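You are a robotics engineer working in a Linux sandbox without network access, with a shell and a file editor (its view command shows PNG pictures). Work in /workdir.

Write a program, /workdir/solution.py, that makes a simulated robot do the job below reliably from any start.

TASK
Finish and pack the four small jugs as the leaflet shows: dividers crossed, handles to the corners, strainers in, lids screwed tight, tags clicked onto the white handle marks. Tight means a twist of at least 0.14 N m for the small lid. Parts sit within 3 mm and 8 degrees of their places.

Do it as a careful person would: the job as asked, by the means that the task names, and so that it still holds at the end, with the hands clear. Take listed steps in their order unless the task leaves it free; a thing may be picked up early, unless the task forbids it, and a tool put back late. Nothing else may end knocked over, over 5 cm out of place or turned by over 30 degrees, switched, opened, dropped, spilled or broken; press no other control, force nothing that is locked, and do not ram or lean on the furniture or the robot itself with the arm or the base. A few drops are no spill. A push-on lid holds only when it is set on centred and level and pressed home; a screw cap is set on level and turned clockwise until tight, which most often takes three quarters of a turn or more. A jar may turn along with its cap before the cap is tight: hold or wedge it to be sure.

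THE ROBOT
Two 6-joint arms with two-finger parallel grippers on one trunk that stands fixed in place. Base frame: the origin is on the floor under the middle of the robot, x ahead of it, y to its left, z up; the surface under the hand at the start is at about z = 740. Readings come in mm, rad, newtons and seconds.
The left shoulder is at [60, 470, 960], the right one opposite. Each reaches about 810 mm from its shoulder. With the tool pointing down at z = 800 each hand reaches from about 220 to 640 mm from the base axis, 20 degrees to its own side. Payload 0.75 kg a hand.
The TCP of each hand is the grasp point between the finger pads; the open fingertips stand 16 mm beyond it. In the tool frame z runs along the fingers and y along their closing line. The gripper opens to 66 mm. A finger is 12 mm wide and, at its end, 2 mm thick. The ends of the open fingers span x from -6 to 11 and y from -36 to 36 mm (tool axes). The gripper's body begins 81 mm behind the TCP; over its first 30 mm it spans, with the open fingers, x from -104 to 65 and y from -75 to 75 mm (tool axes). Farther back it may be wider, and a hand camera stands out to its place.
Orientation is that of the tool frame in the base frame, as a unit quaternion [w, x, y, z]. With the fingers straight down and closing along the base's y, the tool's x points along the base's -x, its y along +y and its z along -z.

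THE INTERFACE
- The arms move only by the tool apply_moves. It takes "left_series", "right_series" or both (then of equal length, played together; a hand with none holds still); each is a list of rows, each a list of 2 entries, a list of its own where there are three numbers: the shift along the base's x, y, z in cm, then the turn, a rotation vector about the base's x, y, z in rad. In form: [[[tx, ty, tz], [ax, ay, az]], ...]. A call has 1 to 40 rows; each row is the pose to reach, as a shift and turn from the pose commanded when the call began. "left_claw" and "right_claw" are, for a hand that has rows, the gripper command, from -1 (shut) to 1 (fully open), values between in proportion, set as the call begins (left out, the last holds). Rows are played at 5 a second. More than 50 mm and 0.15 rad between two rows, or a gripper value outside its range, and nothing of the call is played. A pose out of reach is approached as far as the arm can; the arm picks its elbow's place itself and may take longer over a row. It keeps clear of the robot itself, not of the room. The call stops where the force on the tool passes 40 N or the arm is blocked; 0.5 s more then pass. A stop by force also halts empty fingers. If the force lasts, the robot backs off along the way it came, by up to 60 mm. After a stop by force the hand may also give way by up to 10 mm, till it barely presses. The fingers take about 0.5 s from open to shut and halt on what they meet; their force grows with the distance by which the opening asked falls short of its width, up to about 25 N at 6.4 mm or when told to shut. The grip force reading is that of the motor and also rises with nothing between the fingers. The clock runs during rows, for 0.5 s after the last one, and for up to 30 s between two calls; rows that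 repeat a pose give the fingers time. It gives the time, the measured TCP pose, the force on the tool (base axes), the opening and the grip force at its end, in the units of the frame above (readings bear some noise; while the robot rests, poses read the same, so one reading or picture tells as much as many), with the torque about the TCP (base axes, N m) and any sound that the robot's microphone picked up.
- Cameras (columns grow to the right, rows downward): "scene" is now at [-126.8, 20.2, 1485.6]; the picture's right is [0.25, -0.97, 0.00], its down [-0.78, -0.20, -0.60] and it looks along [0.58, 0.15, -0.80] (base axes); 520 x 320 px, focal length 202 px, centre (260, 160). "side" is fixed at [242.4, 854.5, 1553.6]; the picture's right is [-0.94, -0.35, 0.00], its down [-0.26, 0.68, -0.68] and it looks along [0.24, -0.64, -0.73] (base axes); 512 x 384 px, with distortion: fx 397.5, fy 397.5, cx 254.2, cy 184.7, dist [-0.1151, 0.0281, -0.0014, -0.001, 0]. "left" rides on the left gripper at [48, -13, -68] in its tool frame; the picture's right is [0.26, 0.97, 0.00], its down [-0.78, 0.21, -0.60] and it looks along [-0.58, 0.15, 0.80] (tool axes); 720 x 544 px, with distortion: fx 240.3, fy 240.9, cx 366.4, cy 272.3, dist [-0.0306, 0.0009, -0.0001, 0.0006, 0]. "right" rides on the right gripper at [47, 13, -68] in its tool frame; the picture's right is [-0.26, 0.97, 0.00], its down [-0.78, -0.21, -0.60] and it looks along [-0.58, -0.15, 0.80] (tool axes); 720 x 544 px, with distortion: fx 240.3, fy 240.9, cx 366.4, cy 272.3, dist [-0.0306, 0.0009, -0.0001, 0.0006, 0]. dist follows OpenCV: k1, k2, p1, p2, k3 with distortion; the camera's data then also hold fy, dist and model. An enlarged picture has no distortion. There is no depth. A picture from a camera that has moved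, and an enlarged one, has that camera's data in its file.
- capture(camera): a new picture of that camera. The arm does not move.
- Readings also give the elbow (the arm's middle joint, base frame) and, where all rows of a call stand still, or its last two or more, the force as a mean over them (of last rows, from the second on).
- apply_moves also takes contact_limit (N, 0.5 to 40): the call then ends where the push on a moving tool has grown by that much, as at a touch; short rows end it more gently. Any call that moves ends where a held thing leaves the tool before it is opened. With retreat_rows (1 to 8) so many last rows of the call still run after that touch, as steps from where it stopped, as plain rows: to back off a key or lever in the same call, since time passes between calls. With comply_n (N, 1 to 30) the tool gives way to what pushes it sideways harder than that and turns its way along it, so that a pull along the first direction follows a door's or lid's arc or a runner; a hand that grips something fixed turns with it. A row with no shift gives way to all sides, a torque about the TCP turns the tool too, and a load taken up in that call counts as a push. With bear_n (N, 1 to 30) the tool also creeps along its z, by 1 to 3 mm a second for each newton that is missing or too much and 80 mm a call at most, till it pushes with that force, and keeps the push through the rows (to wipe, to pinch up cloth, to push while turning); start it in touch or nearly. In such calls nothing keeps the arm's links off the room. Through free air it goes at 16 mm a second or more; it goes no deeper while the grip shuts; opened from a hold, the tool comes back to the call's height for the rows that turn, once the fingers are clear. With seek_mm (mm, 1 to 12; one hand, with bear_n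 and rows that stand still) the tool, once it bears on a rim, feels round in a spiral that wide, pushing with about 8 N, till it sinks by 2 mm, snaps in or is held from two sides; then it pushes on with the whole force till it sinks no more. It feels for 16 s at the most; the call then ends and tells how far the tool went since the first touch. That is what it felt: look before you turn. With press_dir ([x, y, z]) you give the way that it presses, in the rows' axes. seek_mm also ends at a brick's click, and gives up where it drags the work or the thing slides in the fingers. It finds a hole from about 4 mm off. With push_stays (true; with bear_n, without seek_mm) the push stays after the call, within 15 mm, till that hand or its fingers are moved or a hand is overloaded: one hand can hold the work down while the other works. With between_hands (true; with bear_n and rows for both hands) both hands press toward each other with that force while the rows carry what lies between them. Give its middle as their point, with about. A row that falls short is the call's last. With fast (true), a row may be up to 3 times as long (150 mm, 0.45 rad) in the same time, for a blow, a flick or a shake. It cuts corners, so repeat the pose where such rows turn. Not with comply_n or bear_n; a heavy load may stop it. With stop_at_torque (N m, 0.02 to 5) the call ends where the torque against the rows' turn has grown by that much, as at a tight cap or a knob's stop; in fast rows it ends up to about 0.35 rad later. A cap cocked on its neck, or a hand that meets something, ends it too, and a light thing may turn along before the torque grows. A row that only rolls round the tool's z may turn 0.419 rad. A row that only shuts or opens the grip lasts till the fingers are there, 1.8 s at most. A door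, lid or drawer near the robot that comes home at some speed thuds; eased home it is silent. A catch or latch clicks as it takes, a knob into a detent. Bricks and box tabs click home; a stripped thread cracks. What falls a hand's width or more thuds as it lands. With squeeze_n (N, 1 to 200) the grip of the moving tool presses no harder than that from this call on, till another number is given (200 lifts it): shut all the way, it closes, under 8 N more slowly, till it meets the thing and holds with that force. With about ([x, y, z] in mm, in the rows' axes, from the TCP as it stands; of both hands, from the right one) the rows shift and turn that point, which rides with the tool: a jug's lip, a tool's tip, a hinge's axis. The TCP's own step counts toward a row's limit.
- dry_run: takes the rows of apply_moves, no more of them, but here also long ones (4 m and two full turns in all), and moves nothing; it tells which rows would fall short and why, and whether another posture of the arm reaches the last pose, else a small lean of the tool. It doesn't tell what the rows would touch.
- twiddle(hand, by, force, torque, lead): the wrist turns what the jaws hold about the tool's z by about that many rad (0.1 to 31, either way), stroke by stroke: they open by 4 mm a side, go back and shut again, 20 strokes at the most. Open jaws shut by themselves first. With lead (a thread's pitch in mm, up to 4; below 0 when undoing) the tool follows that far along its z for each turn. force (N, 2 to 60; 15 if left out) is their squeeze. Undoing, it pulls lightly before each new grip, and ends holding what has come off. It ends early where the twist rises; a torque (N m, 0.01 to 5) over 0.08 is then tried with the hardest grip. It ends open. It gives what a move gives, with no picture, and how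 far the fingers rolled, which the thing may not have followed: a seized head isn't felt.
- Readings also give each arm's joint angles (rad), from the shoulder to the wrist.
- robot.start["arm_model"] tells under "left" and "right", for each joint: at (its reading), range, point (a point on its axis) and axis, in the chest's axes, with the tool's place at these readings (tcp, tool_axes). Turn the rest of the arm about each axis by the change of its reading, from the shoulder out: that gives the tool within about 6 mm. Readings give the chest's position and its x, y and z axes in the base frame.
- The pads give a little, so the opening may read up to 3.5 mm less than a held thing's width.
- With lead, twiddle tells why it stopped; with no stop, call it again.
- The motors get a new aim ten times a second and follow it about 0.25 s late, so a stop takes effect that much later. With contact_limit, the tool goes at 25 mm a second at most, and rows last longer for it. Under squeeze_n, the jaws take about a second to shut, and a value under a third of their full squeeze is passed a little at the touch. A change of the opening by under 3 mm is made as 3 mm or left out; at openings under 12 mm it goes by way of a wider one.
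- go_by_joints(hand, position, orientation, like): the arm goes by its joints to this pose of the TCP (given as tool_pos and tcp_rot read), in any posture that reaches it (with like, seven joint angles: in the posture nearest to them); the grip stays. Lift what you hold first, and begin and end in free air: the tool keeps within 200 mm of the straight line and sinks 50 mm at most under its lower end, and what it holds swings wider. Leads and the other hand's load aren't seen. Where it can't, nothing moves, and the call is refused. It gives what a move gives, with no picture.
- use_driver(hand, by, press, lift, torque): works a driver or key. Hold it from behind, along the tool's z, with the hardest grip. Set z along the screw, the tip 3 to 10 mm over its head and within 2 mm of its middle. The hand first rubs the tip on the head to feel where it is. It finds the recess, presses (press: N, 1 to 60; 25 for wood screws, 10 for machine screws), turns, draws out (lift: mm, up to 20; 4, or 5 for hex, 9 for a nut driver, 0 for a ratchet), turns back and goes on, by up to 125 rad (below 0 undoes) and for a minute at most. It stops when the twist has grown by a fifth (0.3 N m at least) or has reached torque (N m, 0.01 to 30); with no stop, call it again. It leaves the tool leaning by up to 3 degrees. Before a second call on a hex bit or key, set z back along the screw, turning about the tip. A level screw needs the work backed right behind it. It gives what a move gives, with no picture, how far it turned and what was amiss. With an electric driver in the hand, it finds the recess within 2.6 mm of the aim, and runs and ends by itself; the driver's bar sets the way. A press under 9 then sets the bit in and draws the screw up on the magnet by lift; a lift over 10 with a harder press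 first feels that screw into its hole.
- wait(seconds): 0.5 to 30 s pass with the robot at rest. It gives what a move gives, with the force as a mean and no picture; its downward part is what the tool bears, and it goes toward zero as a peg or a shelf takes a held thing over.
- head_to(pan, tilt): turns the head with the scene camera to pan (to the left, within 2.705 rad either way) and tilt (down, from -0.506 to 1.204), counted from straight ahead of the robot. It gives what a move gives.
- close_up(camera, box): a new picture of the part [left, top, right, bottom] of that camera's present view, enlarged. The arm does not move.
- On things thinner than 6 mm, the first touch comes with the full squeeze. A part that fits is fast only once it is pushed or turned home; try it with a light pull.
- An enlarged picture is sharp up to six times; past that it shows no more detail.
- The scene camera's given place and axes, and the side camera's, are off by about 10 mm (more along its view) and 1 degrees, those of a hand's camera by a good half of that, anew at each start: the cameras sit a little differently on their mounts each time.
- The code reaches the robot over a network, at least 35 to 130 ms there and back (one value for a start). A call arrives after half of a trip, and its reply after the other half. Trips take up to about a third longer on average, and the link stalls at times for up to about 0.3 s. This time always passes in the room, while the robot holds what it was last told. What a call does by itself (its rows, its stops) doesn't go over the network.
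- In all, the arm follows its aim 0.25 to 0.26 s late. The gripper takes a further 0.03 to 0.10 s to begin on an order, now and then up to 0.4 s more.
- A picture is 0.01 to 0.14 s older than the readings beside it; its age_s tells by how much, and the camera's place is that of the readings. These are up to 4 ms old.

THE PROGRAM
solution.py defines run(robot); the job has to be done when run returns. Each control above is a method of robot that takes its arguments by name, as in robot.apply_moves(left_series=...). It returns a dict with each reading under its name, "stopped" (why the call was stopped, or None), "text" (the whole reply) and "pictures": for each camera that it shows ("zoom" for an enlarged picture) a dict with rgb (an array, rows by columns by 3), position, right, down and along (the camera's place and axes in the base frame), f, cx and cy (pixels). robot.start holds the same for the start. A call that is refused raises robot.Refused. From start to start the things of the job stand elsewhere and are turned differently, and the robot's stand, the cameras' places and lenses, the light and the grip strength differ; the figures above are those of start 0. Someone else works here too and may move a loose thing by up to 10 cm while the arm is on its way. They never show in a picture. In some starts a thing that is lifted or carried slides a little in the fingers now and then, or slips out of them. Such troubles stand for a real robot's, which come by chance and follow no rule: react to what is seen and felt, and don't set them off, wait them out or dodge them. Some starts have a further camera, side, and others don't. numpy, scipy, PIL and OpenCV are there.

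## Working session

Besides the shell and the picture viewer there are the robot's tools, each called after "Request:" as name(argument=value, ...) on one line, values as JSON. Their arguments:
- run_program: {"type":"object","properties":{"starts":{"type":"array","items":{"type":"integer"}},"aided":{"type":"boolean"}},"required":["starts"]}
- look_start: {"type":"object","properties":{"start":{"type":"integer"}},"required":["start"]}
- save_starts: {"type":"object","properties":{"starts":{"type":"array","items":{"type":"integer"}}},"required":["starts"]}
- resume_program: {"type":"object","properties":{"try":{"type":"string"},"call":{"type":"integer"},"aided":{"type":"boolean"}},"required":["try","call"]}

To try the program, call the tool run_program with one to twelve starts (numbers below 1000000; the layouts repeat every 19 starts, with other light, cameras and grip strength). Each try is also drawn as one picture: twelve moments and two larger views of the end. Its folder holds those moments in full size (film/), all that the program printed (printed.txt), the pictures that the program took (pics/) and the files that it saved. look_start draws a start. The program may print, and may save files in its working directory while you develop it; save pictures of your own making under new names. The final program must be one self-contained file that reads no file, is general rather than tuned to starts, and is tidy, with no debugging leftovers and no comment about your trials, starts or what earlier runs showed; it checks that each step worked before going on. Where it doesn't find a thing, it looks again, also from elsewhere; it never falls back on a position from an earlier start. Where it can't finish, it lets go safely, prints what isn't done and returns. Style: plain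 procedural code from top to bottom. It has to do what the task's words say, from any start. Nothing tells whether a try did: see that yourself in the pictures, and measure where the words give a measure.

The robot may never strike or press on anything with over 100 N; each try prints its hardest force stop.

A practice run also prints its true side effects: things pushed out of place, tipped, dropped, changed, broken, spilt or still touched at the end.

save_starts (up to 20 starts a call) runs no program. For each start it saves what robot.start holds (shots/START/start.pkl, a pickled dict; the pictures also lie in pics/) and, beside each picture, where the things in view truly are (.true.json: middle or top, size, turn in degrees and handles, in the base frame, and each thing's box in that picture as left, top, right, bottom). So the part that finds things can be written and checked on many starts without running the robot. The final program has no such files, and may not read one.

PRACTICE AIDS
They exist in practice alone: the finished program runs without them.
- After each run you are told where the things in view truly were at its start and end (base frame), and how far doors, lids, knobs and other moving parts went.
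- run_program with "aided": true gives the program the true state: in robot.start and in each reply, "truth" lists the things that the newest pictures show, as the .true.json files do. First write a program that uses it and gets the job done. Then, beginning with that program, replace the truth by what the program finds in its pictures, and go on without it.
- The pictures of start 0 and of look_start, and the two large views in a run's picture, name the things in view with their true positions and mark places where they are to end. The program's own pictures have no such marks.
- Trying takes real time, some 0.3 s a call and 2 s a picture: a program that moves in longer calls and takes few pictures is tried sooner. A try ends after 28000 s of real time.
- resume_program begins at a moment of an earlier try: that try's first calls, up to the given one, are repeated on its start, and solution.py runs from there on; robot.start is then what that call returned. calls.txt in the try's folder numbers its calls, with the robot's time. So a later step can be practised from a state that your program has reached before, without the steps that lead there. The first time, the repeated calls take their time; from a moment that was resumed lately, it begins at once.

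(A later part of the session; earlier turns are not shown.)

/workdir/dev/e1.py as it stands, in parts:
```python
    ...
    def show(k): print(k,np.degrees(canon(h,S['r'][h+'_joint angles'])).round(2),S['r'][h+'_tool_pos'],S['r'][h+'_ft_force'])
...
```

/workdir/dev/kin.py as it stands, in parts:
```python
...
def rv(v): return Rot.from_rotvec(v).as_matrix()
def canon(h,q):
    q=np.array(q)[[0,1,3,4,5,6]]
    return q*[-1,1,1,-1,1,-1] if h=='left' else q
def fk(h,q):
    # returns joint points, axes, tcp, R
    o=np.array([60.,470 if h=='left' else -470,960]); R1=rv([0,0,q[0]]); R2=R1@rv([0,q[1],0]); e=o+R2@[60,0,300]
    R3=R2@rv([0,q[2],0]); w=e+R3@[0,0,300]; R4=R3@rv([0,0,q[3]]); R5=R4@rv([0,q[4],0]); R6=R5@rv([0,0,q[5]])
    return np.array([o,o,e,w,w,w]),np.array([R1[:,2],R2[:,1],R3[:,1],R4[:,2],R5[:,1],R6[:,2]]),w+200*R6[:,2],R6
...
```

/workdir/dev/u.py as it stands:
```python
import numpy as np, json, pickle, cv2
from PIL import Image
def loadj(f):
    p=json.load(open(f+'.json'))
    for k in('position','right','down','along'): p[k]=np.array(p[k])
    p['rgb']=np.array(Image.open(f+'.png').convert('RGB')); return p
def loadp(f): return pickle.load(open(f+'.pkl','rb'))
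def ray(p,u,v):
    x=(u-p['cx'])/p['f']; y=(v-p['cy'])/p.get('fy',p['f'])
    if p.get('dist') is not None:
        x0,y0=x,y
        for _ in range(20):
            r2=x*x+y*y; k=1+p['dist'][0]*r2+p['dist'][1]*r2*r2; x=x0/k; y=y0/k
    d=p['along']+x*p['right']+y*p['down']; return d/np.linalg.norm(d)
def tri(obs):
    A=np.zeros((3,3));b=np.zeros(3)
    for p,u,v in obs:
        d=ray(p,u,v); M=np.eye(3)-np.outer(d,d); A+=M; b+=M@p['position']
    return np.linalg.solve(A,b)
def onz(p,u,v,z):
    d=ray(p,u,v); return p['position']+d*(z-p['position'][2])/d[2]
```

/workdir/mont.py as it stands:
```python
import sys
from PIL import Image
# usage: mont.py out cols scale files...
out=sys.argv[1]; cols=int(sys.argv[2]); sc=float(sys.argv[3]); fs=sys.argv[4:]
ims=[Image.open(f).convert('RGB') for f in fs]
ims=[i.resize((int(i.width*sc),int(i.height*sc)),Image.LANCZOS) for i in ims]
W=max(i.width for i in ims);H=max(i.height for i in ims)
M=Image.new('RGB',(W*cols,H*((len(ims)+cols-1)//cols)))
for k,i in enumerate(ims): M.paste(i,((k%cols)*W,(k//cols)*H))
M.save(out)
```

Request:
run_program(starts=[10,11,12,13])

```text
start 10: the program ran to its end; ended at 51 s after 49 calls; force stops 0; side effects: none; picture: runs/007_start10/film.png
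truly, at the start (base frame, mm): 
truly, at the end (base frame, mm): 
w [56.61 37.59 64.    3.32 37.13  0.97] [415.3, 81.5, 950.9] [2.4, 2.2, -2.0]
w [56.61 37.59 64.    3.32 37.13  0.97] [415.3, 81.7, 951.0] [2.0, 2.6, -2.6]
w [56.61 37.59 64.    3.32 37.13  0.97] [415.3, 81.8, 951.3] [1.8, 3.1, -2.1]
w [56.61 37.47 64.    3.32 37.13  0.97] [415.2, 81.6, 952.1] [2.1, 2.9, -1.3]
w [56.61 37.47 64.    3.32 37.13  0.97] [415.2, 81.6, 952.4] [2.0, 3.0, -1.3]
z [56.61 37.47 64.    3.32 37.13  0.97] [415.2, 81.6, 952.6] [2.1, 2.9, -2.2]
z [56.61 37.47 64.    3.32 37.13  0.97] [415.3, 81.7, 952.7] [2.5, 2.4, -1.8]
z [56.61 37.47 64.    3.32 37.13  0.97] [415.3, 81.7, 952.9] [1.0, 3.4, -1.8]
z [56.61 37.47 64.    3.32 37.13  0.97] [415.3, 81.7, 953.1] [1.4, 2.4, -1.6]
z [56.61 37.47 64.    3.32 37.13  0.97] [415.3, 81.8, 953.4] [2.1, 2.3, -1.4]
o [56.61 37.41 64.    3.32 37.13  0.97] [415.3, 81.8, 953.6] [2.7, 2.6, -0.9]
o [56.61 37.41 64.    3.32 37.13  0.97] [415.3, 81.8, 953.8] [2.0, 2.7, -1.4]
o [56.61 37.41 64.    3.32 37.13  0.97] [415.3, 81.8, 953.9] [2.1, 2.7, -0.8]
[361.   22.1 974.1]
[361.   22.1 974.1]
[361.   22.1 974.2]

start 11: the program ran to its end; ended at 53 s after 49 calls; force stops 0; side effects: none; picture: runs/007_start11/film.png
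truly, at the start (base frame, mm): 
truly, at the end (base frame, mm): 
w [56.78 37.7  64.11  3.72 37.01  0.52] [413.2, 82.9, 949.9] [5.4, 7.5, -0.1]
w [56.78 37.7  64.11  3.72 37.01  0.52] [413.2, 82.9, 950.1] [4.1, 7.4, -1.9]
w [56.78 37.59 64.11  3.72 37.01  0.52] [413.1, 82.9, 950.4] [4.7, 7.2, -1.3]
w [56.78 37.59 64.11  3.72 37.01  0.52] [413.1, 82.8, 950.6] [4.0, 7.1, -0.8]
w [56.78 37.59 64.11  3.72 37.01  0.52] [413.1, 82.8, 950.8] [3.5, 7.2, -0.6]
z [56.78 37.59 64.11  3.72 37.01  0.52] [413.1, 82.8, 950.9] [3.8, 7.2, -0.1]
z [56.78 37.59 64.11  3.72 37.01  0.52] [413.0, 82.7, 951.1] [3.6, 6.6, -1.0]
z [56.78 37.47 64.23  3.72 37.01  0.52] [413.0, 82.7, 951.2] [3.3, 5.6, -0.9]
z [56.72 37.47 64.23  3.72 37.01  0.52] [413.0, 82.7, 951.3] [3.6, 5.6, -1.2]
z [56.72 37.47 64.23  3.72 37.01  0.52] [413.0, 82.7, 951.5] [3.0, 5.4, -0.6]
o [56.72 37.47 64.23  3.72 37.01  0.52] [413.0, 82.7, 951.6] [3.1, 5.0, -1.3]
o [56.72 37.47 64.23  3.72 37.01  0.52] [413.1, 82.6, 951.6] [3.1, 5.1, -0.1]
o [56.72 37.47 64.23  3.72 36.9   0.52] [413.1, 82.6, 951.8] [4.2, 4.4, -1.3]
[358.7  23.4 972.4]
[358.7  23.4 972.4]
[358.7  23.4 972.5]

start 12: the program ran to its end; ended at 53 s after 49 calls; force stops 0; side effects: none; picture: runs/007_start12/film.png
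truly, at the start (base frame, mm): 
truly, at the end (base frame, mm): 
w [56.61 37.3  64.4   3.78 37.41  0.8 ] [413.1, 80.1, 950.5] [3.3, 4.3, -0.6]
w [56.61 37.3  64.4   3.78 37.41  0.8 ] [413.1, 80.2, 950.8] [2.3, 3.6, -0.3]
w [56.61 37.3  64.4   3.78 37.41  0.8 ] [413.1, 80.3, 951.1] [3.1, 3.6, -0.8]
w [56.61 37.3  64.4   3.78 37.41  0.8 ] [413.4, 80.1, 951.5] [2.0, 3.8, -1.1]
w [56.61 37.18 64.4   3.78 37.41  0.8 ] [413.4, 80.1, 951.8] [2.5, 3.6, -1.0]
z [56.61 37.18 64.4   3.78 37.41  0.8 ] [413.4, 80.1, 952.0] [2.2, 3.8, -0.7]
z [56.61 37.18 64.4   3.78 37.41  0.8 ] [413.5, 80.5, 952.2] [2.6, 3.6, -0.8]
z [56.61 37.18 64.4   3.78 37.41  0.8 ] [413.5, 80.5, 952.4] [2.1, 3.6, -0.8]
z [56.61 37.18 64.4   3.78 37.41  0.8 ] [413.5, 80.5, 952.6] [1.7, 2.2, -1.2]
z [56.61 37.18 64.4   3.78 37.41  0.8 ] [413.5, 80.3, 952.9] [2.8, 3.9, -0.8]
o [56.61 37.18 64.4   3.9  37.41  0.8 ] [413.5, 80.3, 953.1] [2.4, 3.7, -1.2]
o [56.61 37.13 64.4   3.9  37.41  0.8 ] [413.5, 80.3, 953.3] [2.6, 2.9, -0.5]
o [56.61 37.13 64.4   3.9  37.41  0.8 ] [413.5, 80.4, 953.4] [2.2, 3.1, -1.2]
[359.3  20.5 974.3]
[359.3  20.5 974.3]
[359.4  20.5 974.3]

start 13: the program ran to its end; ended at 49 s after 49 calls; force stops 0; side effects: none; picture: runs/007_start13/film.png
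truly, at the start (base frame, mm): 
truly, at the end (base frame, mm): 
w [56.72 37.7  64.29  3.9  36.9   0.57] [413.6, 82.2, 949.2] [-2.8, -4.4, -1.4]
w [56.72 37.7  64.23  3.9  36.9   0.57] [413.6, 82.3, 949.3] [-2.1, -4.3, -1.3]
w [56.72 37.7  64.23  3.9  36.9   0.57] [413.6, 82.3, 949.5] [-2.4, -2.5, 0.4]
w [56.72 37.7  64.23  3.9  36.9   0.57] [413.6, 82.4, 949.6] [-2.0, -2.9, -0.9]
w [56.72 37.7  64.23  3.9  36.9   0.57] [413.7, 82.4, 949.6] [-2.4, -2.7, -1.1]
z [56.72 37.7  64.23  3.9  36.9   0.57] [413.7, 82.5, 949.7] [-2.2, -3.4, -0.4]
z [56.72 37.7  64.23  3.9  36.9   0.57] [413.7, 82.5, 949.7] [-2.8, -3.7, -0.7]
z [56.72 37.7  64.11  3.9  37.01  0.57] [413.7, 82.5, 949.8] [-1.6, -2.3, -1.6]
z [56.72 37.7  64.11  3.9  37.01  0.57] [413.7, 82.5, 949.8] [-1.2, -1.8, -0.1]
z [56.72 37.7  64.11  3.9  37.01  0.57] [413.5, 82.3, 949.8] [-1.4, -3.0, 0.2]
o [56.72 37.7  64.11  3.78 37.01  0.57] [413.6, 82.4, 949.8] [-2.0, -2.9, -0.2]
o [56.72 37.7  64.11  3.78 37.01  0.57] [413.6, 82.4, 949.8] [-0.7, -1.9, -1.2]
o [56.72 37.7  64.11  3.78 37.01  0.57] [413.6, 82.4, 949.9] [-2.2, -2.2, -0.2]
[359.9  22.3 970.8]
[359.9  22.3 970.8]
[359.9  22.3 970.8]
```

```bash
cd /workdir/runs; python3 ../mont.py /tmp/m.png 3 0.7 007_start10/left_{1z,0.2z,-0.6z,-1z,-1}.png 007_start10/right_1z.png 007_start12/left_1z.png 007_start12/right_{1z,-1z}.png
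```

```text
(no output)
```

View /tmp/m.png

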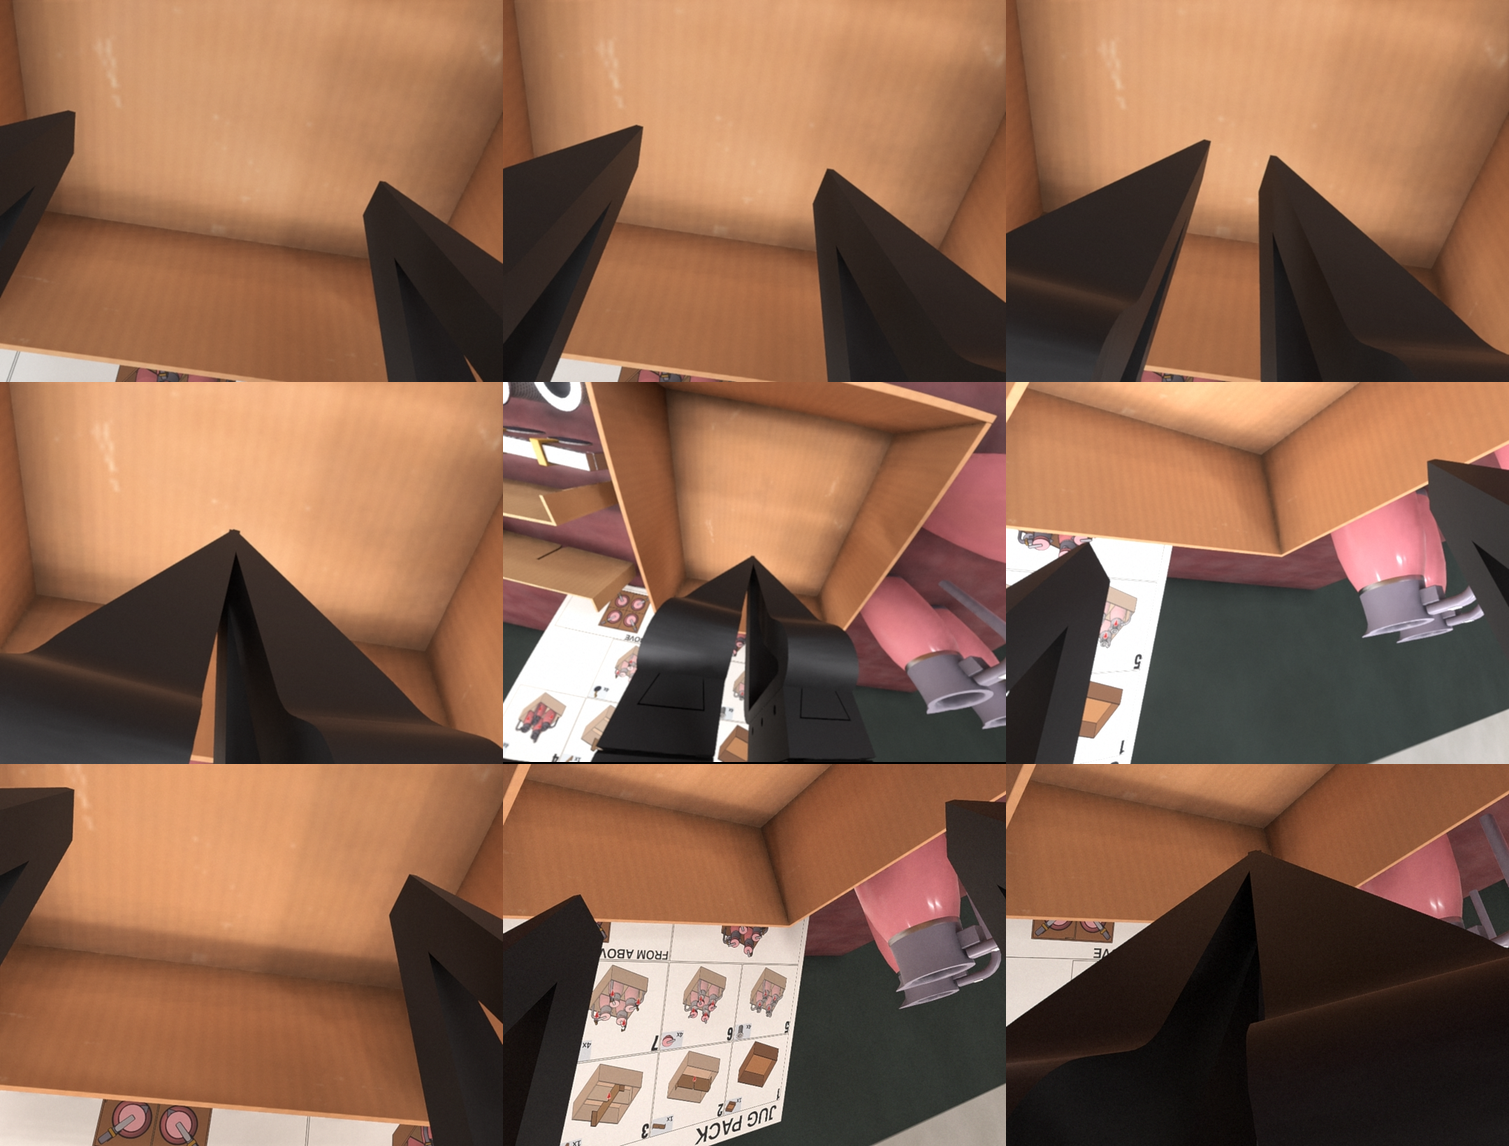

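```bash
cd /workdir/runs/005_start6; python3 ../../mont.py /tmp/m.png 4 0.6 film/*.png; ls film; python3 - <<'E'
import sys; sys.path.insert(0,'/workdir/dev')
from kin import *
L=pickle.load(open('/workdir/runs/006_start5/L.pkl','rb'))+pickle.load(open('/workdir/runs/006_start10/L.pkl','rb'))
import glob
for f in glob.glob('/workdir/runs/005_start*/[lr]*.pkl'):
    p=pickle.load(open(f,'rb')); h=p['name'][:-2]; s=p['state']; L.append(dict(h=h,q=canon(h,s[h+'_joint angles']),pose=(np.array(s[h+'_tool_pos']),)))
A=[];b=[]
for l in L:
    pt,ax,t,R=fk(l['h'],l['q']); R2=rv([0,0,l['q'][0]])@rv([0,l['q'][1],0])
    A.append(np.c_[R2[:,0],R2[:,2],ax[3],R[:,2],R[:,0],[0,0,1]]); b.append(l['pose'][0]-t)
A=np.concatenate(A);b=np.concatenate(b); x=np.linalg.lstsq(A,b,rcond=None)[0]; print(x,(A@x-b).reshape(-1,3).std(0))
E
```

```text
00_0s.png
01_17s.png
02_35s.png
03_50s.png
04_66s.png
05_86s.png
06_102s.png
07_124s.png
08_148s.png
09_166s.png
10_194s.png
11_220s.png
[-0.4   0.08 -0.03 -0.41 -0.07 -0.2 ] [0.27 0.27 0.34]
```

View /tmp/m.png

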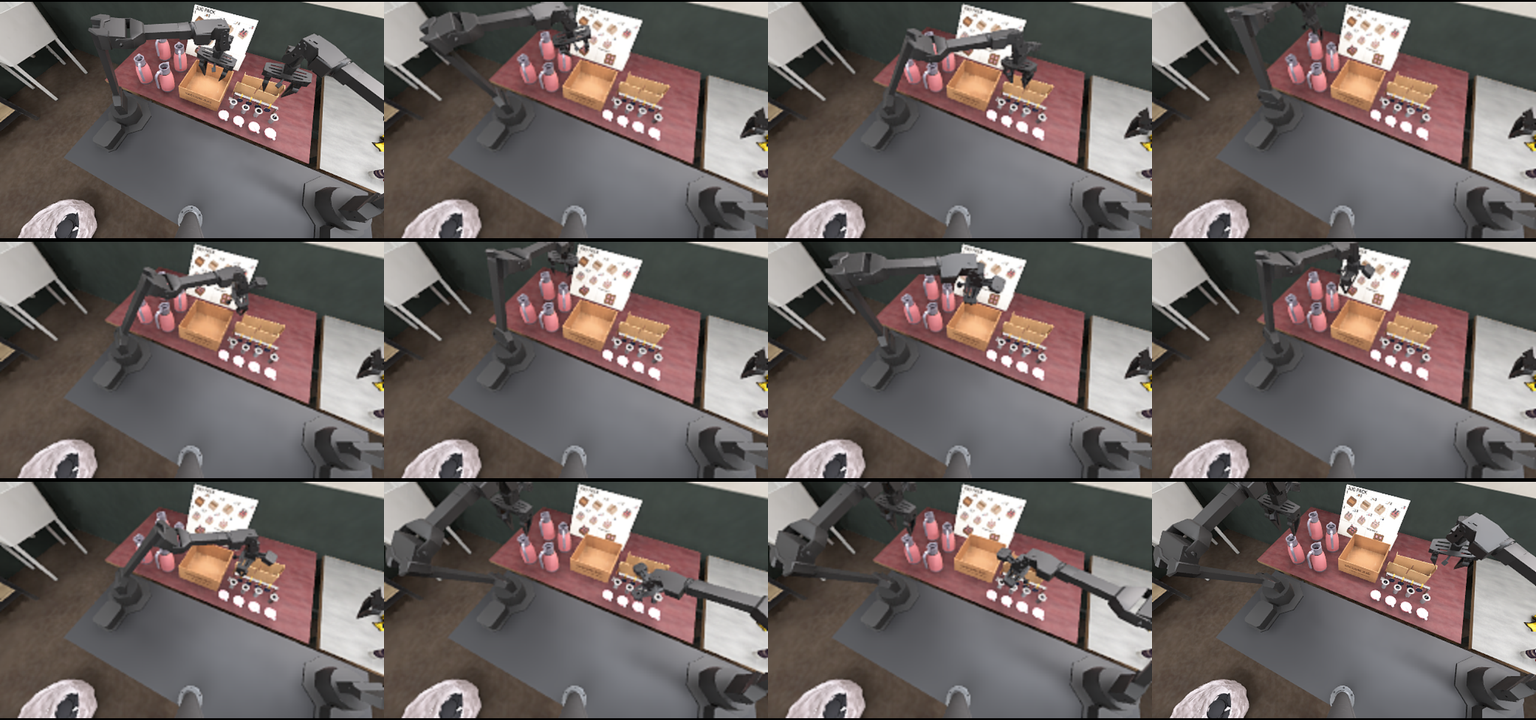

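```bash
mkdir -p /workdir/src; cd /workdir; cat > src/10_arm.py <<'E'
"""Packs four small jugs into their display carton as the leaflet shows.

Lengths are in mm, poses are 4 x 4 matrices in the base frame, and angles are in
degrees except for joint angles, which are in rad.
"""
import itertools

import cv2
import numpy as np
from scipy.spatial.transform import Rotation

TABLE = 740.0
HANDS = ("left", "right")
UP = np.array([0.0, 0.0, 1.0])

# Everything that is known at present: the robot, its last reply, the arms and the things.
world = {}


class Trouble(Exception):
    """A step did not work."""


# ---------------------------------------------------------------- poses

def shift(x=0.0, y=0.0, z=0.0):
    pose = np.eye(4)
    pose[:3, 3] = x, y, z
    return pose


def turn(axis, degrees):
    """A turn about the axis "x", "y" or "z"."""
    i, j = {"x": (1, 2), "y": (2, 0), "z": (0, 1)}[axis]
    c, s = np.cos(np.radians(degrees)), np.sin(np.radians(degrees))
    pose = np.eye(4)
    pose[i, i], pose[i, j], pose[j, i], pose[j, j] = c, -s, s, c
    return pose


def twist(six):
    """The pose of a shift (mm) and a rotation vector (degrees)."""
    pose = shift(*six[:3])
    pose[:3, :3] = cv2.Rodrigues(np.radians(np.asarray(six[3:], float)))[0]
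    return pose


def untwist(pose):
    return np.r_[pose[:3, 3], np.degrees(Rotation.from_matrix(pose[:3, :3]).as_rotvec())]


def inverse(pose):
    back = np.eye(4)
    back[:3, :3] = pose[:3, :3].T
    back[:3, 3] = -pose[:3, :3].T @ pose[:3, 3]
    return back


def carry(pose, points):
    return np.asarray(points, float) @ pose[:3, :3].T + pose[:3, 3]


def nudged(pose, six):
    """The pose shifted and turned about its own origin, along the base's axes."""
    out = pose.copy()
    out[:3, :3] = twist(six)[:3, :3] @ pose[:3, :3]
    out[:3, 3] += six[:3]
    return out


def between(start, end):
    """The nudge that takes one pose to another."""
    angle = Rotation.from_matrix(end[:3, :3] @ start[:3, :3].T).as_rotvec()
    return np.r_[end[:3, 3] - start[:3, 3], np.degrees(angle)]


def standing(x, y, z, yaw):
    return shift(x, y, z) @ turn("z", yaw)


def yaw_of(pose):
    return np.degrees(np.arctan2(pose[1, 0], pose[0, 0]))


def tilt_of(pose):
    return np.degrees(np.arccos(min(1.0, abs(pose[2, 2]))))


def wrapped(degrees, period=360.0):
    return (degrees + period / 2) % period - period / 2


def unit(vectors):
    return vectors / np.maximum(np.linalg.norm(vectors, axis=-1, keepdims=True), 1e-9)


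def pointing(point, yaw, lean=0.0, toward=0.0):
    """A tool pose: fingers down, turned by yaw, then leaning toward a compass heading."""
    return (shift(*point) @ turn("z", toward) @ turn("y", -lean) @ turn("z", yaw - toward)
            @ turn("y", 180))


# ---------------------------------------------------------------- kinematics

UPPER_ARM = np.array([59.6, 0.0, 300.0])
FOREARM, HAND_LENGTH = 300.0, 199.7
JOINT_SIGNS = {"left": np.array([-1, 1, 1, -1, 1, -1]), "right": np.ones(6)}
JOINT_LOW = np.radians([-170, -100, 27, -170, 12, -170])
JOINT_HIGH = np.radians([170, 67, 170, 170, 122, 170])


def chain(hand, joints):
    """A point on each joint's axis, the axes, and the tool's pose."""
    links = (None, None, UPPER_ARM, (0, 0, FOREARM), None, None)
    frame = shift(*world[hand]["shoulder"])
    points, axes = [], []
    for axis, link, angle in zip("zyyzyz", links, np.degrees(joints)):
        if link is not None:
            frame = frame @ shift(*link)
        frame = frame @ turn(axis, angle)
        points.append(frame[:3, 3])
        axes.append(frame[:3, "xyz".index(axis)])
    return np.array(points), np.array(axes), frame @ shift(z=HAND_LENGTH)


def jacobian(hand, joints, point):
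    """Shift of a point that rides on the tool, and the tool's turn (rad), for each joint."""
    points, axes, _ = chain(hand, joints)
    return np.r_[np.cross(axes, point - points).T, axes.T]


def joints_for(hand, pose):
    """The joint angles of a tool pose; out of reach, the arm is stretched toward it."""
    wrist = pose[:3, 3] - HAND_LENGTH * pose[:3, 2] - world[hand]["shoulder"]
    upper, crank = np.linalg.norm(UPPER_ARM), np.arctan2(UPPER_ARM[0], UPPER_ARM[2])
    cosine = (wrist @ wrist - upper ** 2 - FOREARM ** 2) / (2 * upper * FOREARM)
    bend = np.arccos(np.clip(cosine, -1, 1))
    heading = np.arctan2(wrist[1], wrist[0])
    lift = (np.arctan2(np.hypot(*wrist[:2]), wrist[2])
            - np.arctan2(FOREARM * np.sin(bend), upper + FOREARM * np.cos(bend)))
    rest = (turn("z", np.degrees(heading)) @ turn("y", np.degrees(lift + bend))).T @ pose
    return np.array([heading, lift - crank, bend + crank, np.arctan2(rest[1, 2], rest[0, 2]),
                     np.arccos(np.clip(rest[2, 2], -1, 1)), np.arctan2(rest[2, 1], -rest[2, 0])])


def leeway(hand, pose):
    """How far (degrees) the tightest joint is from its limit; below zero, out of reach."""
    joints = joints_for(hand, pose)
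    return np.degrees(min((joints - JOINT_LOW).min(), (JOINT_HIGH - joints).min()))


def bearing(hand, point):
    away = np.asarray(point[:2]) - world[hand]["shoulder"][:2]
    return np.degrees(np.arctan2(away[1], away[0]))


def read_pose(hand):
    reply = world["reply"]
    pose = shift(*reply[hand + "_tool_pos"])
    pose[:3, :3] = Rotation.from_quat(np.roll(reply[hand + "_tcp_rot"], -1)).as_matrix()
    return pose


def read_joints(hand):
    """The joint readings, blended with the finer reading of the tool's place."""
    joints = np.array(world["reply"][hand + "_joint angles"])[[0, 1, 3, 4, 5, 6]] * JOINT_SIGNS[hand]
    pose = chain(hand, joints)[2]
    miss = between(pose, read_pose(hand))
    weight = np.array([4, 4, 4, 800, 800, 800])
    slope = jacobian(hand, joints, pose[:3, 3]) * weight[:, None]
    pull = slope.T @ (np.r_[miss[:3], np.radians(miss[3:])] * weight)
    return joints + np.linalg.solve(slope.T @ slope + 1e6 * np.eye(6), pull)


def joints_now(hand):
    return read_joints(hand) + world[hand]["zero"]


def tool(hand):
    """Where the tool truly is."""
    return chain(hand, joints_now(hand))[2]


def gap(hand):
    return world["reply"][hand + "_finger_gap"]


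def set_up(robot):
    world.clear()
    world.update(robot=robot, reply=robot.start, things=[])
    for hand in HANDS:
        shoulder = np.add(robot.start["arm_model"][hand]["point"][1], robot.start["chest position"])
        world[hand] = {"shoulder": np.round(shoulder), "zero": np.zeros(6), "bias": np.zeros(6),
                       "way": np.zeros(6), "held": None, "aim": read_pose(hand)}
        world[hand]["mount"] = inverse(read_pose(hand)) @ given_pose(robot.start["pictures"][hand])


# ---------------------------------------------------------------- motion

def lag(hand, joints, way):
    """How far weight and friction leave each joint off its command, moving that way."""
    points, axes, pose = chain(hand, joints)
    out = np.cross(axes[1], UP)
    masses = 0.56 * points[2] + 0.27 * points[2] + 0.57 * points[3] + 0.6 * carry(pose, (-15, 0, -90))
    load = 9.81e-3 * (masses - 2.0 * points[1]) @ out
    middle = np.array([0, 0.18 * load, 0.3, 0, 0.1, 0])
    half = np.array([0.1, 0.05 + 0.11 * abs(load), 0.45, 0.15, 0.25, 0.08])
    return np.radians(middle - half * way) + world[hand]["bias"]


def play(hand, aims, **options):
    """Sends commanded poses to the robot as rows."""
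    arm = world[hand]
    rows = []
    for aim in aims:
        step = between(arm["aim"], aim)
        rows.append([list(step[:3] / 10), list(np.radians(step[3:]))])
    if "claw" in options:
        options[hand + "_claw"] = options.pop("claw")
    world["reply"] = world["robot"].apply_moves(**{hand + "_series": rows}, **options)
    arm["aim"] = aims[-1]
    trace("play", hand, len(rows), options)  # DBG
    if world["reply"]["stopped"]:
        arm["aim"] = read_pose(hand)
        arm["way"] = np.zeros(6)
    return world["reply"]["stopped"]


def drive(hand, aims, **options):
    """Plays commanded poses in calls of allowed rows; gives the reason if it was stopped."""
    last, rows = world[hand]["aim"], []
    for aim in aims:
        step = between(last, aim)
        count = int(max(np.linalg.norm(step[:3]) / 48, np.linalg.norm(step[3:]) / 8.3)) + 1
        rows += [nudged(last, step * k / count) for k in range(1, count + 1)]
        last = aim
    while rows:
        turned = [np.linalg.norm(between(world[hand]["aim"], row)[3:]) > 160 for row in rows[:40]]
        count = turned.index(True) if any(turned) else len(turned)
        stopped = play(hand, rows[:count], **options)
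        if stopped:
            return stopped
        rows = rows[count:]
    return None


def follow(hand, path, learn=True, **options):
    """Takes the joints along a path, with commands that make up for weight and friction."""
    arm = world[hand]
    start = last = joints_now(hand)
    aims = []
    for joints in path:
        moved = np.abs(joints - last) > np.radians(0.03)
        arm["way"] = np.where(moved, np.sign(joints - last), arm["way"])
        last = np.where(moved, joints, last)
        aims.append(chain(hand, joints - arm["zero"] - lag(hand, joints, arm["way"]))[2])
    stopped = drive(hand, aims, **options)
    if learn and not stopped:
        sure = np.abs(path[-1] - start) > np.radians(0.5)
        arm["bias"] += 0.3 * sure * np.clip(joints_now(hand) - path[-1], -0.02, 0.02)
    return stopped


def line(hand, start, end, step):
    """Joint angles along the straight way between two tool poses."""
    way = between(start, end)
    count = int(max(np.linalg.norm(way[:3]) / step, np.linalg.norm(way[3:]) / min(7, step / 2))) + 1
    path = [joints_for(hand, nudged(start, way * k / count)) for k in range(1, count + 1)]
    if np.min(np.array(path)[:, 2]) < np.radians(18):
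        raise Trouble("a place is out of the %s hand's reach" % hand)
    return path


def arc(hand, start, end):
    """Joint angles between two tool poses: the wrist goes straight, its own joints evenly."""
    first, last = joints_for(hand, start), joints_for(hand, end)
    wrists = [carry(pose, (0, 0, -HAND_LENGTH)) for pose in (start, end)]
    count = int(max(np.linalg.norm(wrists[1] - wrists[0]) / 32,
                    np.degrees(np.abs(last - first)[3:]).sum() / 7)) + 1
    path = []
    for share in np.linspace(0, 1, count + 1)[1:]:
        joints = joints_for(hand, pointing(wrists[0] + share * (wrists[1] - wrists[0]) - HAND_LENGTH * UP, 0))
        pitch = first[[1, 2, 4]].sum() + share * (last - first)[[1, 2, 4]].sum()
        joints[3:] = (first + share * (last - first))[3:]
        joints[4] = pitch - joints[1] - joints[2]
        path.append(joints)
    return path


def go(hand, *poses, step=30.0, **options):
    """Moves the tool on straight lines through the poses."""
    path, last = [], tool(hand)
    for pose in poses:
        path += line(hand, last, pose, step)
        last = pose
    stopped = follow(hand, path + path[-1:], **options)
    if stopped:
        raise Trouble("the %s arm was stopped: %s" % (hand, stopped))


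def swing(hand, pose, **options):
    """Moves the tool to a pose through free air, with any turn of the wrist."""
    path = arc(hand, tool(hand), pose)
    stopped = follow(hand, path + path[-1:], **options)
    if stopped:
        raise Trouble("the %s arm was stopped: %s" % (hand, stopped))


def settle(hand, pose, within=0.8, point=(0, 0, 0), tries=8):
    """Corrects the arm till a point of the tool is sideways within so many mm of where the pose has it."""
    arm = world[hand]
    goal = joints_for(hand, pose)
    for _ in range(tries):
        miss = carry(pose, point) - carry(tool(hand), point)
        trace("settle", hand, miss, between(tool(hand), pose)[3:])  # DBG
        if (np.hypot(*miss[:2]) < within and abs(miss[2]) < 2.5 * within
                and np.linalg.norm(between(tool(hand), pose)[3:]) < within):
            return True
        joints = joints_now(hand)
        change = np.where(np.abs(goal - joints) > np.radians(0.05), goal - joints, 0)
        way = np.where(change != 0, np.sign(change), arm["way"])
        slack = lag(hand, joints, arm["way"]) - lag(hand, joints, way)
        arm["way"] = way
        aim = chain(hand, joints_for(hand, arm["aim"]) + 0.85 * (change + slack))[2]
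        drive(hand, [aim, aim])
    return False


def grip(hand, opening, **options):
    """Sets the fingers to an opening (mm) while the arm holds still."""
    play(hand, [world[hand]["aim"]] * 4, claw=np.clip(opening / 33 - 1, -1, 1), **options)
    return gap(hand)
E
cat > src/20_camera.py <<'E'


# ---------------------------------------------------------------- pictures

def given_pose(picture):
    """The camera's pose as the robot tells it: x to the right, y down, z along the view."""
    pose = shift(*picture["position"])
    axes = np.c_[picture["right"], picture["down"], picture["along"]]
    pose[:3, :3] = Rotation.from_matrix(axes).as_matrix()
    return pose


def project(view, points, pose=None):
    """Pixels of points in the base frame; nan for those behind or far beside the camera."""
    seen = carry(inverse(view["pose"] if pose is None else pose), points)
    flat = seen[..., :2] / np.maximum(seen[..., 2:], 1e-6)
    square = np.minimum((flat ** 2).sum(-1, keepdims=True), 10.0)
    k1, k2, p1, p2, _ = view["dist"]
    bent = (flat * (1 + k1 * square + k2 * square ** 2 + 2 * flat @ [[p2], [p1]]) + square * [p2, p1])
    return np.where(square < 6, bent * view["focus"] + view["centre"], np.nan)


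def sight(view, pixels):
    """Directions of pixels in the camera's own axes."""
    flat = (np.asarray(pixels, float).reshape(-1, 2) - view["centre"]) / view["focus"]
    flat = cv2.undistortPoints(flat[:, None], np.eye(3), view["dist"])[:, 0]
    return unit(np.c_[flat, np.ones(len(flat))])


def at_height(view, pixels, z):
    """The points at a height that the pixels show."""
    rays = sight(view, pixels) @ view["pose"][:3, :3].T
    eye = view["pose"][:3, 3]
    return eye + rays * (z - eye[2]) / np.minimum(rays[:, 2:], -1e-3)


def view_of(camera, picture):
    """A picture with the true pose of its camera."""
    view = {"camera": camera, "rgb": picture["rgb"],
            "focus": np.array([picture["f"], picture.get("fy", picture["f"])]),
            "centre": np.array([picture["cx"], picture["cy"]]) - 0.5,
            "dist": np.array(picture.get("dist", np.zeros(5)), float)}
    if camera in HANDS:
        view.update(joints=read_joints(camera), tool=tool(camera), gap=gap(camera))
        view["pose"] = view["tool"] @ world[camera]["mount"]
    else:
        view["pose"] = given_pose(picture) @ world.get("head error", np.eye(4))
    view["given"] = given_pose(picture)  # DBG
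    keep(view)  # DBG
    return view


def look(camera):
    return view_of(camera, world["robot"].capture(camera=camera)["pictures"][camera])


# ---------------------------------------------------------------- calibration of the arms

def spots(view):
    """Distinct spots of a hand camera's picture, away from the dark fingers."""
    dark = (cv2.blur(view["rgb"], (5, 5)).max(2) < 60).astype(np.uint8)
    dark = cv2.dilate(cv2.morphologyEx(dark, cv2.MORPH_OPEN, np.ones((7, 7))), np.ones((13, 13)))
    grey = cv2.cvtColor(view["rgb"], cv2.COLOR_RGB2GRAY)
    finder = cv2.SIFT_create(1200, contrastThreshold=0.015, enable_precise_upscale=True)
    points, marks = finder.detectAndCompute(grey, 1 - dark)
    return (sight(view, [point.pt for point in points]), np.array([point.size for point in points]),
            np.sqrt(marks / marks.sum(1, keepdims=True)))


def matched_rays(views):
    """Pairs of rays that show the same spot in two views, with the views' numbers and a weight."""
    found = [spots(view) for view in views]
    pairs = []
    for (i, (rays_a, size_a, marks_a)), (j, (rays_b, size_b, marks_b)) in itertools.combinations(enumerate(found), 2):
        unlike = 1 - marks_a @ marks_b.T
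        best, two = unlike.argmin(1), np.partition(unlike, 1, axis=1)
        good = two[:, 0] < 0.6 * two[:, 1]
        if views[i]["camera"] == views[j]["camera"]:
            good &= np.linalg.norm(rays_a - rays_b[best], axis=1) > 0.015
        if good.sum() < 12:
            continue
        a, b = rays_a[good], rays_b[best[good]]
        agree = cv2.findEssentialMat(a[:, :2] / a[:, 2:], b[:, :2] / b[:, 2:], np.eye(3), cv2.RANSAC, 0.99, 0.005)[1]
        if agree is not None and agree.sum() >= 12:
            size = np.maximum(size_a[good], size_b[best[good]])
            pairs.append((i, j, *(x[agree[:, 0] > 0] for x in (a, b, 1 / np.maximum(1, size / 5)))))
    return pairs


def adjust_arms(views):
    """Finds each joint's zero and each hand camera's mount, so that matched rays meet."""
    pairs = matched_rays(views)
    spread = np.r_[np.tile([1.5, 1.5, 1.5, 3, 1.5, 0.01, 6, 6, 6, 1.5, 1.5, 3], 2), np.full(6 * len(views), 0.06)]
    errors = np.zeros(len(spread))
    for blur in np.maximum(0.08 * 0.7 ** np.arange(22), 0.0025):
        poses, slopes = [], []
        for k, view in enumerate(views):
            hand = view["camera"]
            own, jitter = 12 * HANDS.index(hand), 24 + 6 * k
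            joints = view["joints"] + np.radians(errors[own:own + 6] + errors[jitter:jitter + 6])
            held = chain(hand, joints)[2]
            pose = held @ nudged(world[hand]["mount"], errors[own + 6:own + 12])
            slope = np.zeros((6, len(errors)))
            slope[:, own:own + 6] = slope[:, jitter:jitter + 6] = np.radians(jacobian(hand, joints, pose[:3, 3]))
            slope[:3, own + 6:own + 9] = held[:3, :3]
            slope[3:, own + 9:own + 12] = np.radians(held[:3, :3])
            poses.append(pose)
            slopes.append(slope)
        normal, pull, fitting = np.diag(spread ** -2.0), errors / spread ** 2, 0
        for i, j, a, b, trust in pairs:
            a, b = a @ poses[i][:3, :3].T, b @ poses[j][:3, :3].T
            base = poses[j][:3, 3] - poses[i][:3, 3]
            across, by_a, by_b = np.cross(a, b), np.cross(base, a), np.cross(b, base)
            scale = np.sqrt((by_a ** 2 + by_b ** 2).sum(1)) / trust
            miss = across @ base / scale
            across -= np.outer(across @ base, base) / (base @ base)
            slope = np.c_[-across, np.cross(a, by_b), across, np.cross(b, by_a)] / scale[:, None]
            weight = 0.3 / (blur * (1 + (miss / blur) ** 2)) ** 2
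            both = np.r_[slopes[i], slopes[j]]
            normal += both.T @ (slope.T * weight @ slope) @ both
            pull += both.T @ (slope.T @ (weight * miss))
            fitting += np.sum(np.abs(miss) < blur)
        errors -= np.linalg.solve(normal, pull)
    trace("arms", fitting, sum(len(p[2]) for p in pairs), errors[:24], errors[24:].std())  # DBG
    world["cov"] = np.linalg.inv(normal)[:24, :24]  # DBG
    return errors[:24].reshape(2, 12), fitting
E
cat > dev/dbg.py <<'E'


import pickle as _pickle, time as _time
_log = {"n": 0, "f": None, "t0": _time.time()}
def _fmt(a):
    if isinstance(a, np.ndarray): return np.array2string(a, precision=2, suppress_small=True, max_line_width=250).replace("\n", "")
    if isinstance(a, float): return "%.2f" % a
    return str(a)
def trace(*a):
    if _log.get("off"):
        if _log["off"] == "print": print(*map(_fmt, a))
        return
    if _log["f"] is None: _log["f"] = open("log.txt", "w")
    r = world["reply"]
    if a[0] == "play":
        h = a[1]; _log["calls"] = _log.get("calls", 0) + 1
        extra = [l for l in r["text"].split("\n") if not l.startswith(("t:", "left", "right", "chest", "head"))]
        a = a + ("at", tool(h)[:3, 3], "lag", between(world[h]["aim"], read_pose(h)), "F", r[h + "_ft_force"], "M", r[h + "_moment"], "gap", gap(h), r[h + "_gripper_force"], extra or "")
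    _log["f"].write("%.1f " % r.get("t", -1) + " ".join(map(_fmt, a)) + "\n"); _log["f"].flush()
def keep(view):
    if _log.get("off"): return
    _log["n"] += 1; view["n"] = _log["n"]
    st = {k: world[k] for k in world if k not in ("robot", "reply", "cov")}
    _pickle.dump({"view": dict(view, rgb=cv2.imencode(".png", view["rgb"])[1]), "world": st, "reply": {k: v for k, v in world["reply"].items() if k not in ("pictures", "arm_model")}}, open("v%03d.pkl" % _log["n"], "wb"))
    trace("view", _log["n"], view["camera"])
E
cat > dev/off.py <<'E'
# offline access to the sources
import glob,pickle,sys,os
os.environ.setdefault('OMP_NUM_THREADS','1'); os.environ.setdefault('OPENBLAS_NUM_THREADS','1')
exec(compile(''.join(open(f).read() for f in sorted(glob.glob('/workdir/src/*.py')))+open('/workdir/dev/dbg.py').read(),'all','exec'))
_log['off']='print'
np.set_printoptions(suppress=True,linewidth=200,precision=2)
class FakeRobot: pass
def fake(start):
    r=FakeRobot(); r.start=pickle.load(open(f'/workdir/shots/{start%19}/start.pkl','rb')); set_up(r)
def old(f):
    p=pickle.load(open(f,'rb')); world['reply']=p['state']
    cam=min(HANDS,key=lambda h:np.linalg.norm(p['position']-p['state'][h+'_tool_pos']))
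    return view_of(cam,p)
def loadv(run,n):
    d=pickle.load(open(f'{run}/v{n:03d}.pkl','rb')); world.update(d['world']); world['reply']=d['reply']
    v=d['view']; v['rgb']=cv2.imdecode(v['rgb'],1); return v
E
cat > dev/t1.py <<'E'
exec(open('dev/off.py').read())
import time
for st in (3,8):
    fake(st); run=f'runs/005_start{st}'
    V={h:[old(f) for f in sorted(glob.glob(f'{run}/{h}*.pkl'))] for h in HANDS}
    D=pickle.load(open(run+'/sfm.pk','rb')); allv=V['left']+V['right']
    for sel in (slice(0,None,2),slice(0,None,4),slice(1,None,4),slice(2,None,4)):
        vs=V['left'][sel]+V['right'][sel]; t=time.time()
        e,n=adjust_arms(vs); print(len(vs),'time',time.time()-t,'sd',np.sqrt(np.diag(world['cov'])))
        P=np.array([chain(v['camera'],v['joints']+np.radians(e[HANDS.index(v['camera'])][:6]))[2]@nudged(world[v['camera']]['mount'],e[HANDS.index(v['camera'])][6:]) for v in allv])
        g=D['inl']>35; a=D['C'][g]-D['C'][g].mean(0); b=P[g,:3,3]-P[g,:3,3].mean(0)
        G=Rotation.align_vectors(b,a)[0].as_matrix(); s=np.sqrt((b**2).sum()/(a**2).sum())
        ang=np.degrees(Rotation.from_matrix(G@D['R'][g]@P[g,:3,:3].transpose(0,2,1)).as_rotvec())
        print('   pos rms',(s*a@G.T-b).std(0),'ang',ang.mean(0),ang.std(0),'gauge',s,np.degrees(Rotation.from_matrix(G).as_rotvec()),P[g,:3,3].mean(0)-D['C'][g].mean(0))
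E
python3 dev/t1.py
```

```text
arms 8868 10216 [-0.84 -0.07  0.35  2.87 -1.13  0.    2.42  6.07  4.84 -0.49  0.55  0.82  1.27  0.36 -0.18 -3.32 -1.35 -0.   -3.59 -4.25 -3.26 -0.44 -0.19 -0.36] 0.01
30 time 40.81780195236206 sd [0.1  0.13 0.16 0.06 0.11 0.01 0.36 0.33 0.79 0.06 0.05 0.08 0.09 0.21 0.24 0.09 0.17 0.01 0.82 0.57 1.13 0.09 0.11 0.13]
   pos rms [0.99 1.05 0.96] ang [-0.13  0.01  0.07] [0.08 0.17 0.13] gauge 1.0042025285506886 [-0.59 -1.17  0.16] [ 5.11  2.54 -3.33]
arms 1636 1985 [-0.92 -0.03  0.41  2.91 -1.21  0.    2.29  5.96  4.42 -0.52  0.54  0.84  1.26  0.34 -0.15 -3.31 -1.41 -0.   -3.54 -4.14 -2.3  -0.44 -0.21 -0.37] 0.01
15 time 14.676892757415771 sd [0.18 0.32 0.36 0.12 0.28 0.01 0.82 0.89 1.57 0.14 0.11 0.15 0.15 0.39 0.43 0.17 0.28 0.01 1.28 0.89 2.01 0.15 0.23 0.24]
   pos rms [1.12 0.95 0.96] ang [-0.1   0.04  0.14] [0.08 0.17 0.19] gauge 1.0030930647079952 [-0.51 -1.16  0.17] [ 4.99  2.19 -3.84]
arms 1941 2262 [-1.   -0.09  0.12  2.84 -0.93  0.    2.83  5.6   2.83 -0.55  0.5   0.82  1.17  0.08 -0.14 -3.25 -1.12 -0.   -3.19 -3.87 -4.58 -0.46 -0.25 -0.42] 0.01
15 time 9.515546798706055 sd [0.3  0.34 0.49 0.16 0.47 0.01 1.03 1.04 2.92 0.13 0.15 0.19 0.25 0.61 0.72 0.15 0.39 0.01 1.69 1.29 3.53 0.2  0.26 0.29]
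   pos rms [1.31 1.25 0.92] ang [-0.15 -0.06  0.17] [0.13 0.2  0.17] gauge 1.0040643622669505 [-0.6  -1.28  0.15] [ 3.91  1.43 -0.2 ]
arms 2836 3154 [-0.66  0.03  0.29  2.84 -1.11  0.    2.73  5.87  4.26 -0.51  0.51  0.79  1.25  0.39 -0.08 -3.34 -1.31 -0.   -5.28 -3.   -3.61 -0.41 -0.32 -0.35] 0.01
15 time 9.668866157531738 sd [0.2  0.25 0.29 0.13 0.22 0.01 0.63 0.65 1.57 0.1  0.08 0.15 0.23 0.41 0.47 0.14 0.33 0.01 2.29 2.33 2.04 0.21 0.24 0.28]
   pos rms [1.12 0.98 0.98] ang [-0.06  0.05 -0.04] [0.07 0.17 0.06] gauge 1.0035716705025564 [-0.55 -1.1   0.16] [ 5.49  3.68 -3.36]
arms 10650 12328 [ 1.89  0.23 -0.17 -5.2  -0.04  0.   -2.27  1.38 -1.05  0.43 -0.1   0.79  0.36 -0.25  0.66 -1.16 -1.72 -0.    4.44 -5.57  1.45  0.82 -0.2  -2.27] 0.02
30 time 52.31096839904785 sd [0.08 0.13 0.15 0.06 0.1  0.01 0.24 0.29 0.75 0.05 0.04 0.07 0.08 0.17 0.2  0.09 0.14 0.01 0.71 0.43 0.99 0.09 0.09 0.11]
   pos rms [0.68 0.65 0.63] ang [ 0.11 -0.17 -0.02] [0.09 0.14 0.12] gauge 1.0118852428221519 [0.01 0.11 0.23] [ 2.51 -1.15 -0.81]
arms 2047 2479 [ 1.92  0.2  -0.26 -5.15  0.04  0.   -1.8   1.59 -0.94  0.47 -0.17  0.76  0.42 -0.15  0.49 -1.13 -1.73 -0.    4.65 -5.59  1.36  0.92 -0.22 -2.24] 0.01
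15 time 16.83786702156067 sd [0.16 0.32 0.34 0.11 0.22 0.01 0.83 0.81 1.51 0.12 0.13 0.14 0.13 0.33 0.38 0.17 0.24 0.01 1.15 0.62 1.93 0.15 0.17 0.19]
   pos rms [0.84 0.69 0.71] ang [ 0.15 -0.12 -0.05] [0.07 0.16 0.13] gauge 1.0119289345703015 [0.04 0.08 0.24] [ 2.55 -0.5  -0.47]
arms 2524 2833 [ 1.93  0.03 -0.23 -5.19  0.08  0.   -1.83  1.05 -0.09  0.35 -0.16  0.74  0.44 -0.06  0.11 -1.19 -1.42 -0.    5.43 -5.79  1.5   0.86 -0.24 -2.28] 0.01
15 time 11.775388479232788 sd [0.25 0.29 0.45 0.16 0.45 0.01 1.02 0.86 2.57 0.11 0.16 0.18 0.2  0.57 0.68 0.14 0.36 0.01 1.33 0.89 2.83 0.17 0.2  0.26]
   pos rms [0.69 0.63 0.63] ang [ 0.07 -0.09 -0.05] [0.08 0.11 0.12] gauge 1.0113125502969487 [-0.05  0.03  0.29] [ 2.25 -0.68  0.15]
arms 3144 3541 [ 1.75  0.27 -0.19 -5.24 -0.07  0.   -2.34  1.5  -0.51  0.42 -0.09  0.77  0.18 -0.31  0.69 -1.21 -1.62 -0.    4.63 -3.3   1.28  0.75 -0.15 -2.24] 0.01
15 time 11.025990009307861 sd [0.18 0.23 0.29 0.13 0.23 0.01 0.41 0.6  1.53 0.1  0.06 0.15 0.21 0.38 0.44 0.13 0.3  0.01 1.82 2.04 1.8  0.19 0.21 0.24]
   pos rms [0.8  0.9  0.66] ang [ 0.05 -0.17  0.  ] [0.11 0.12 0.14] gauge 1.0100012830347638 [-0.09  0.15  0.11] [ 2.03 -1.74 -1.13]
```

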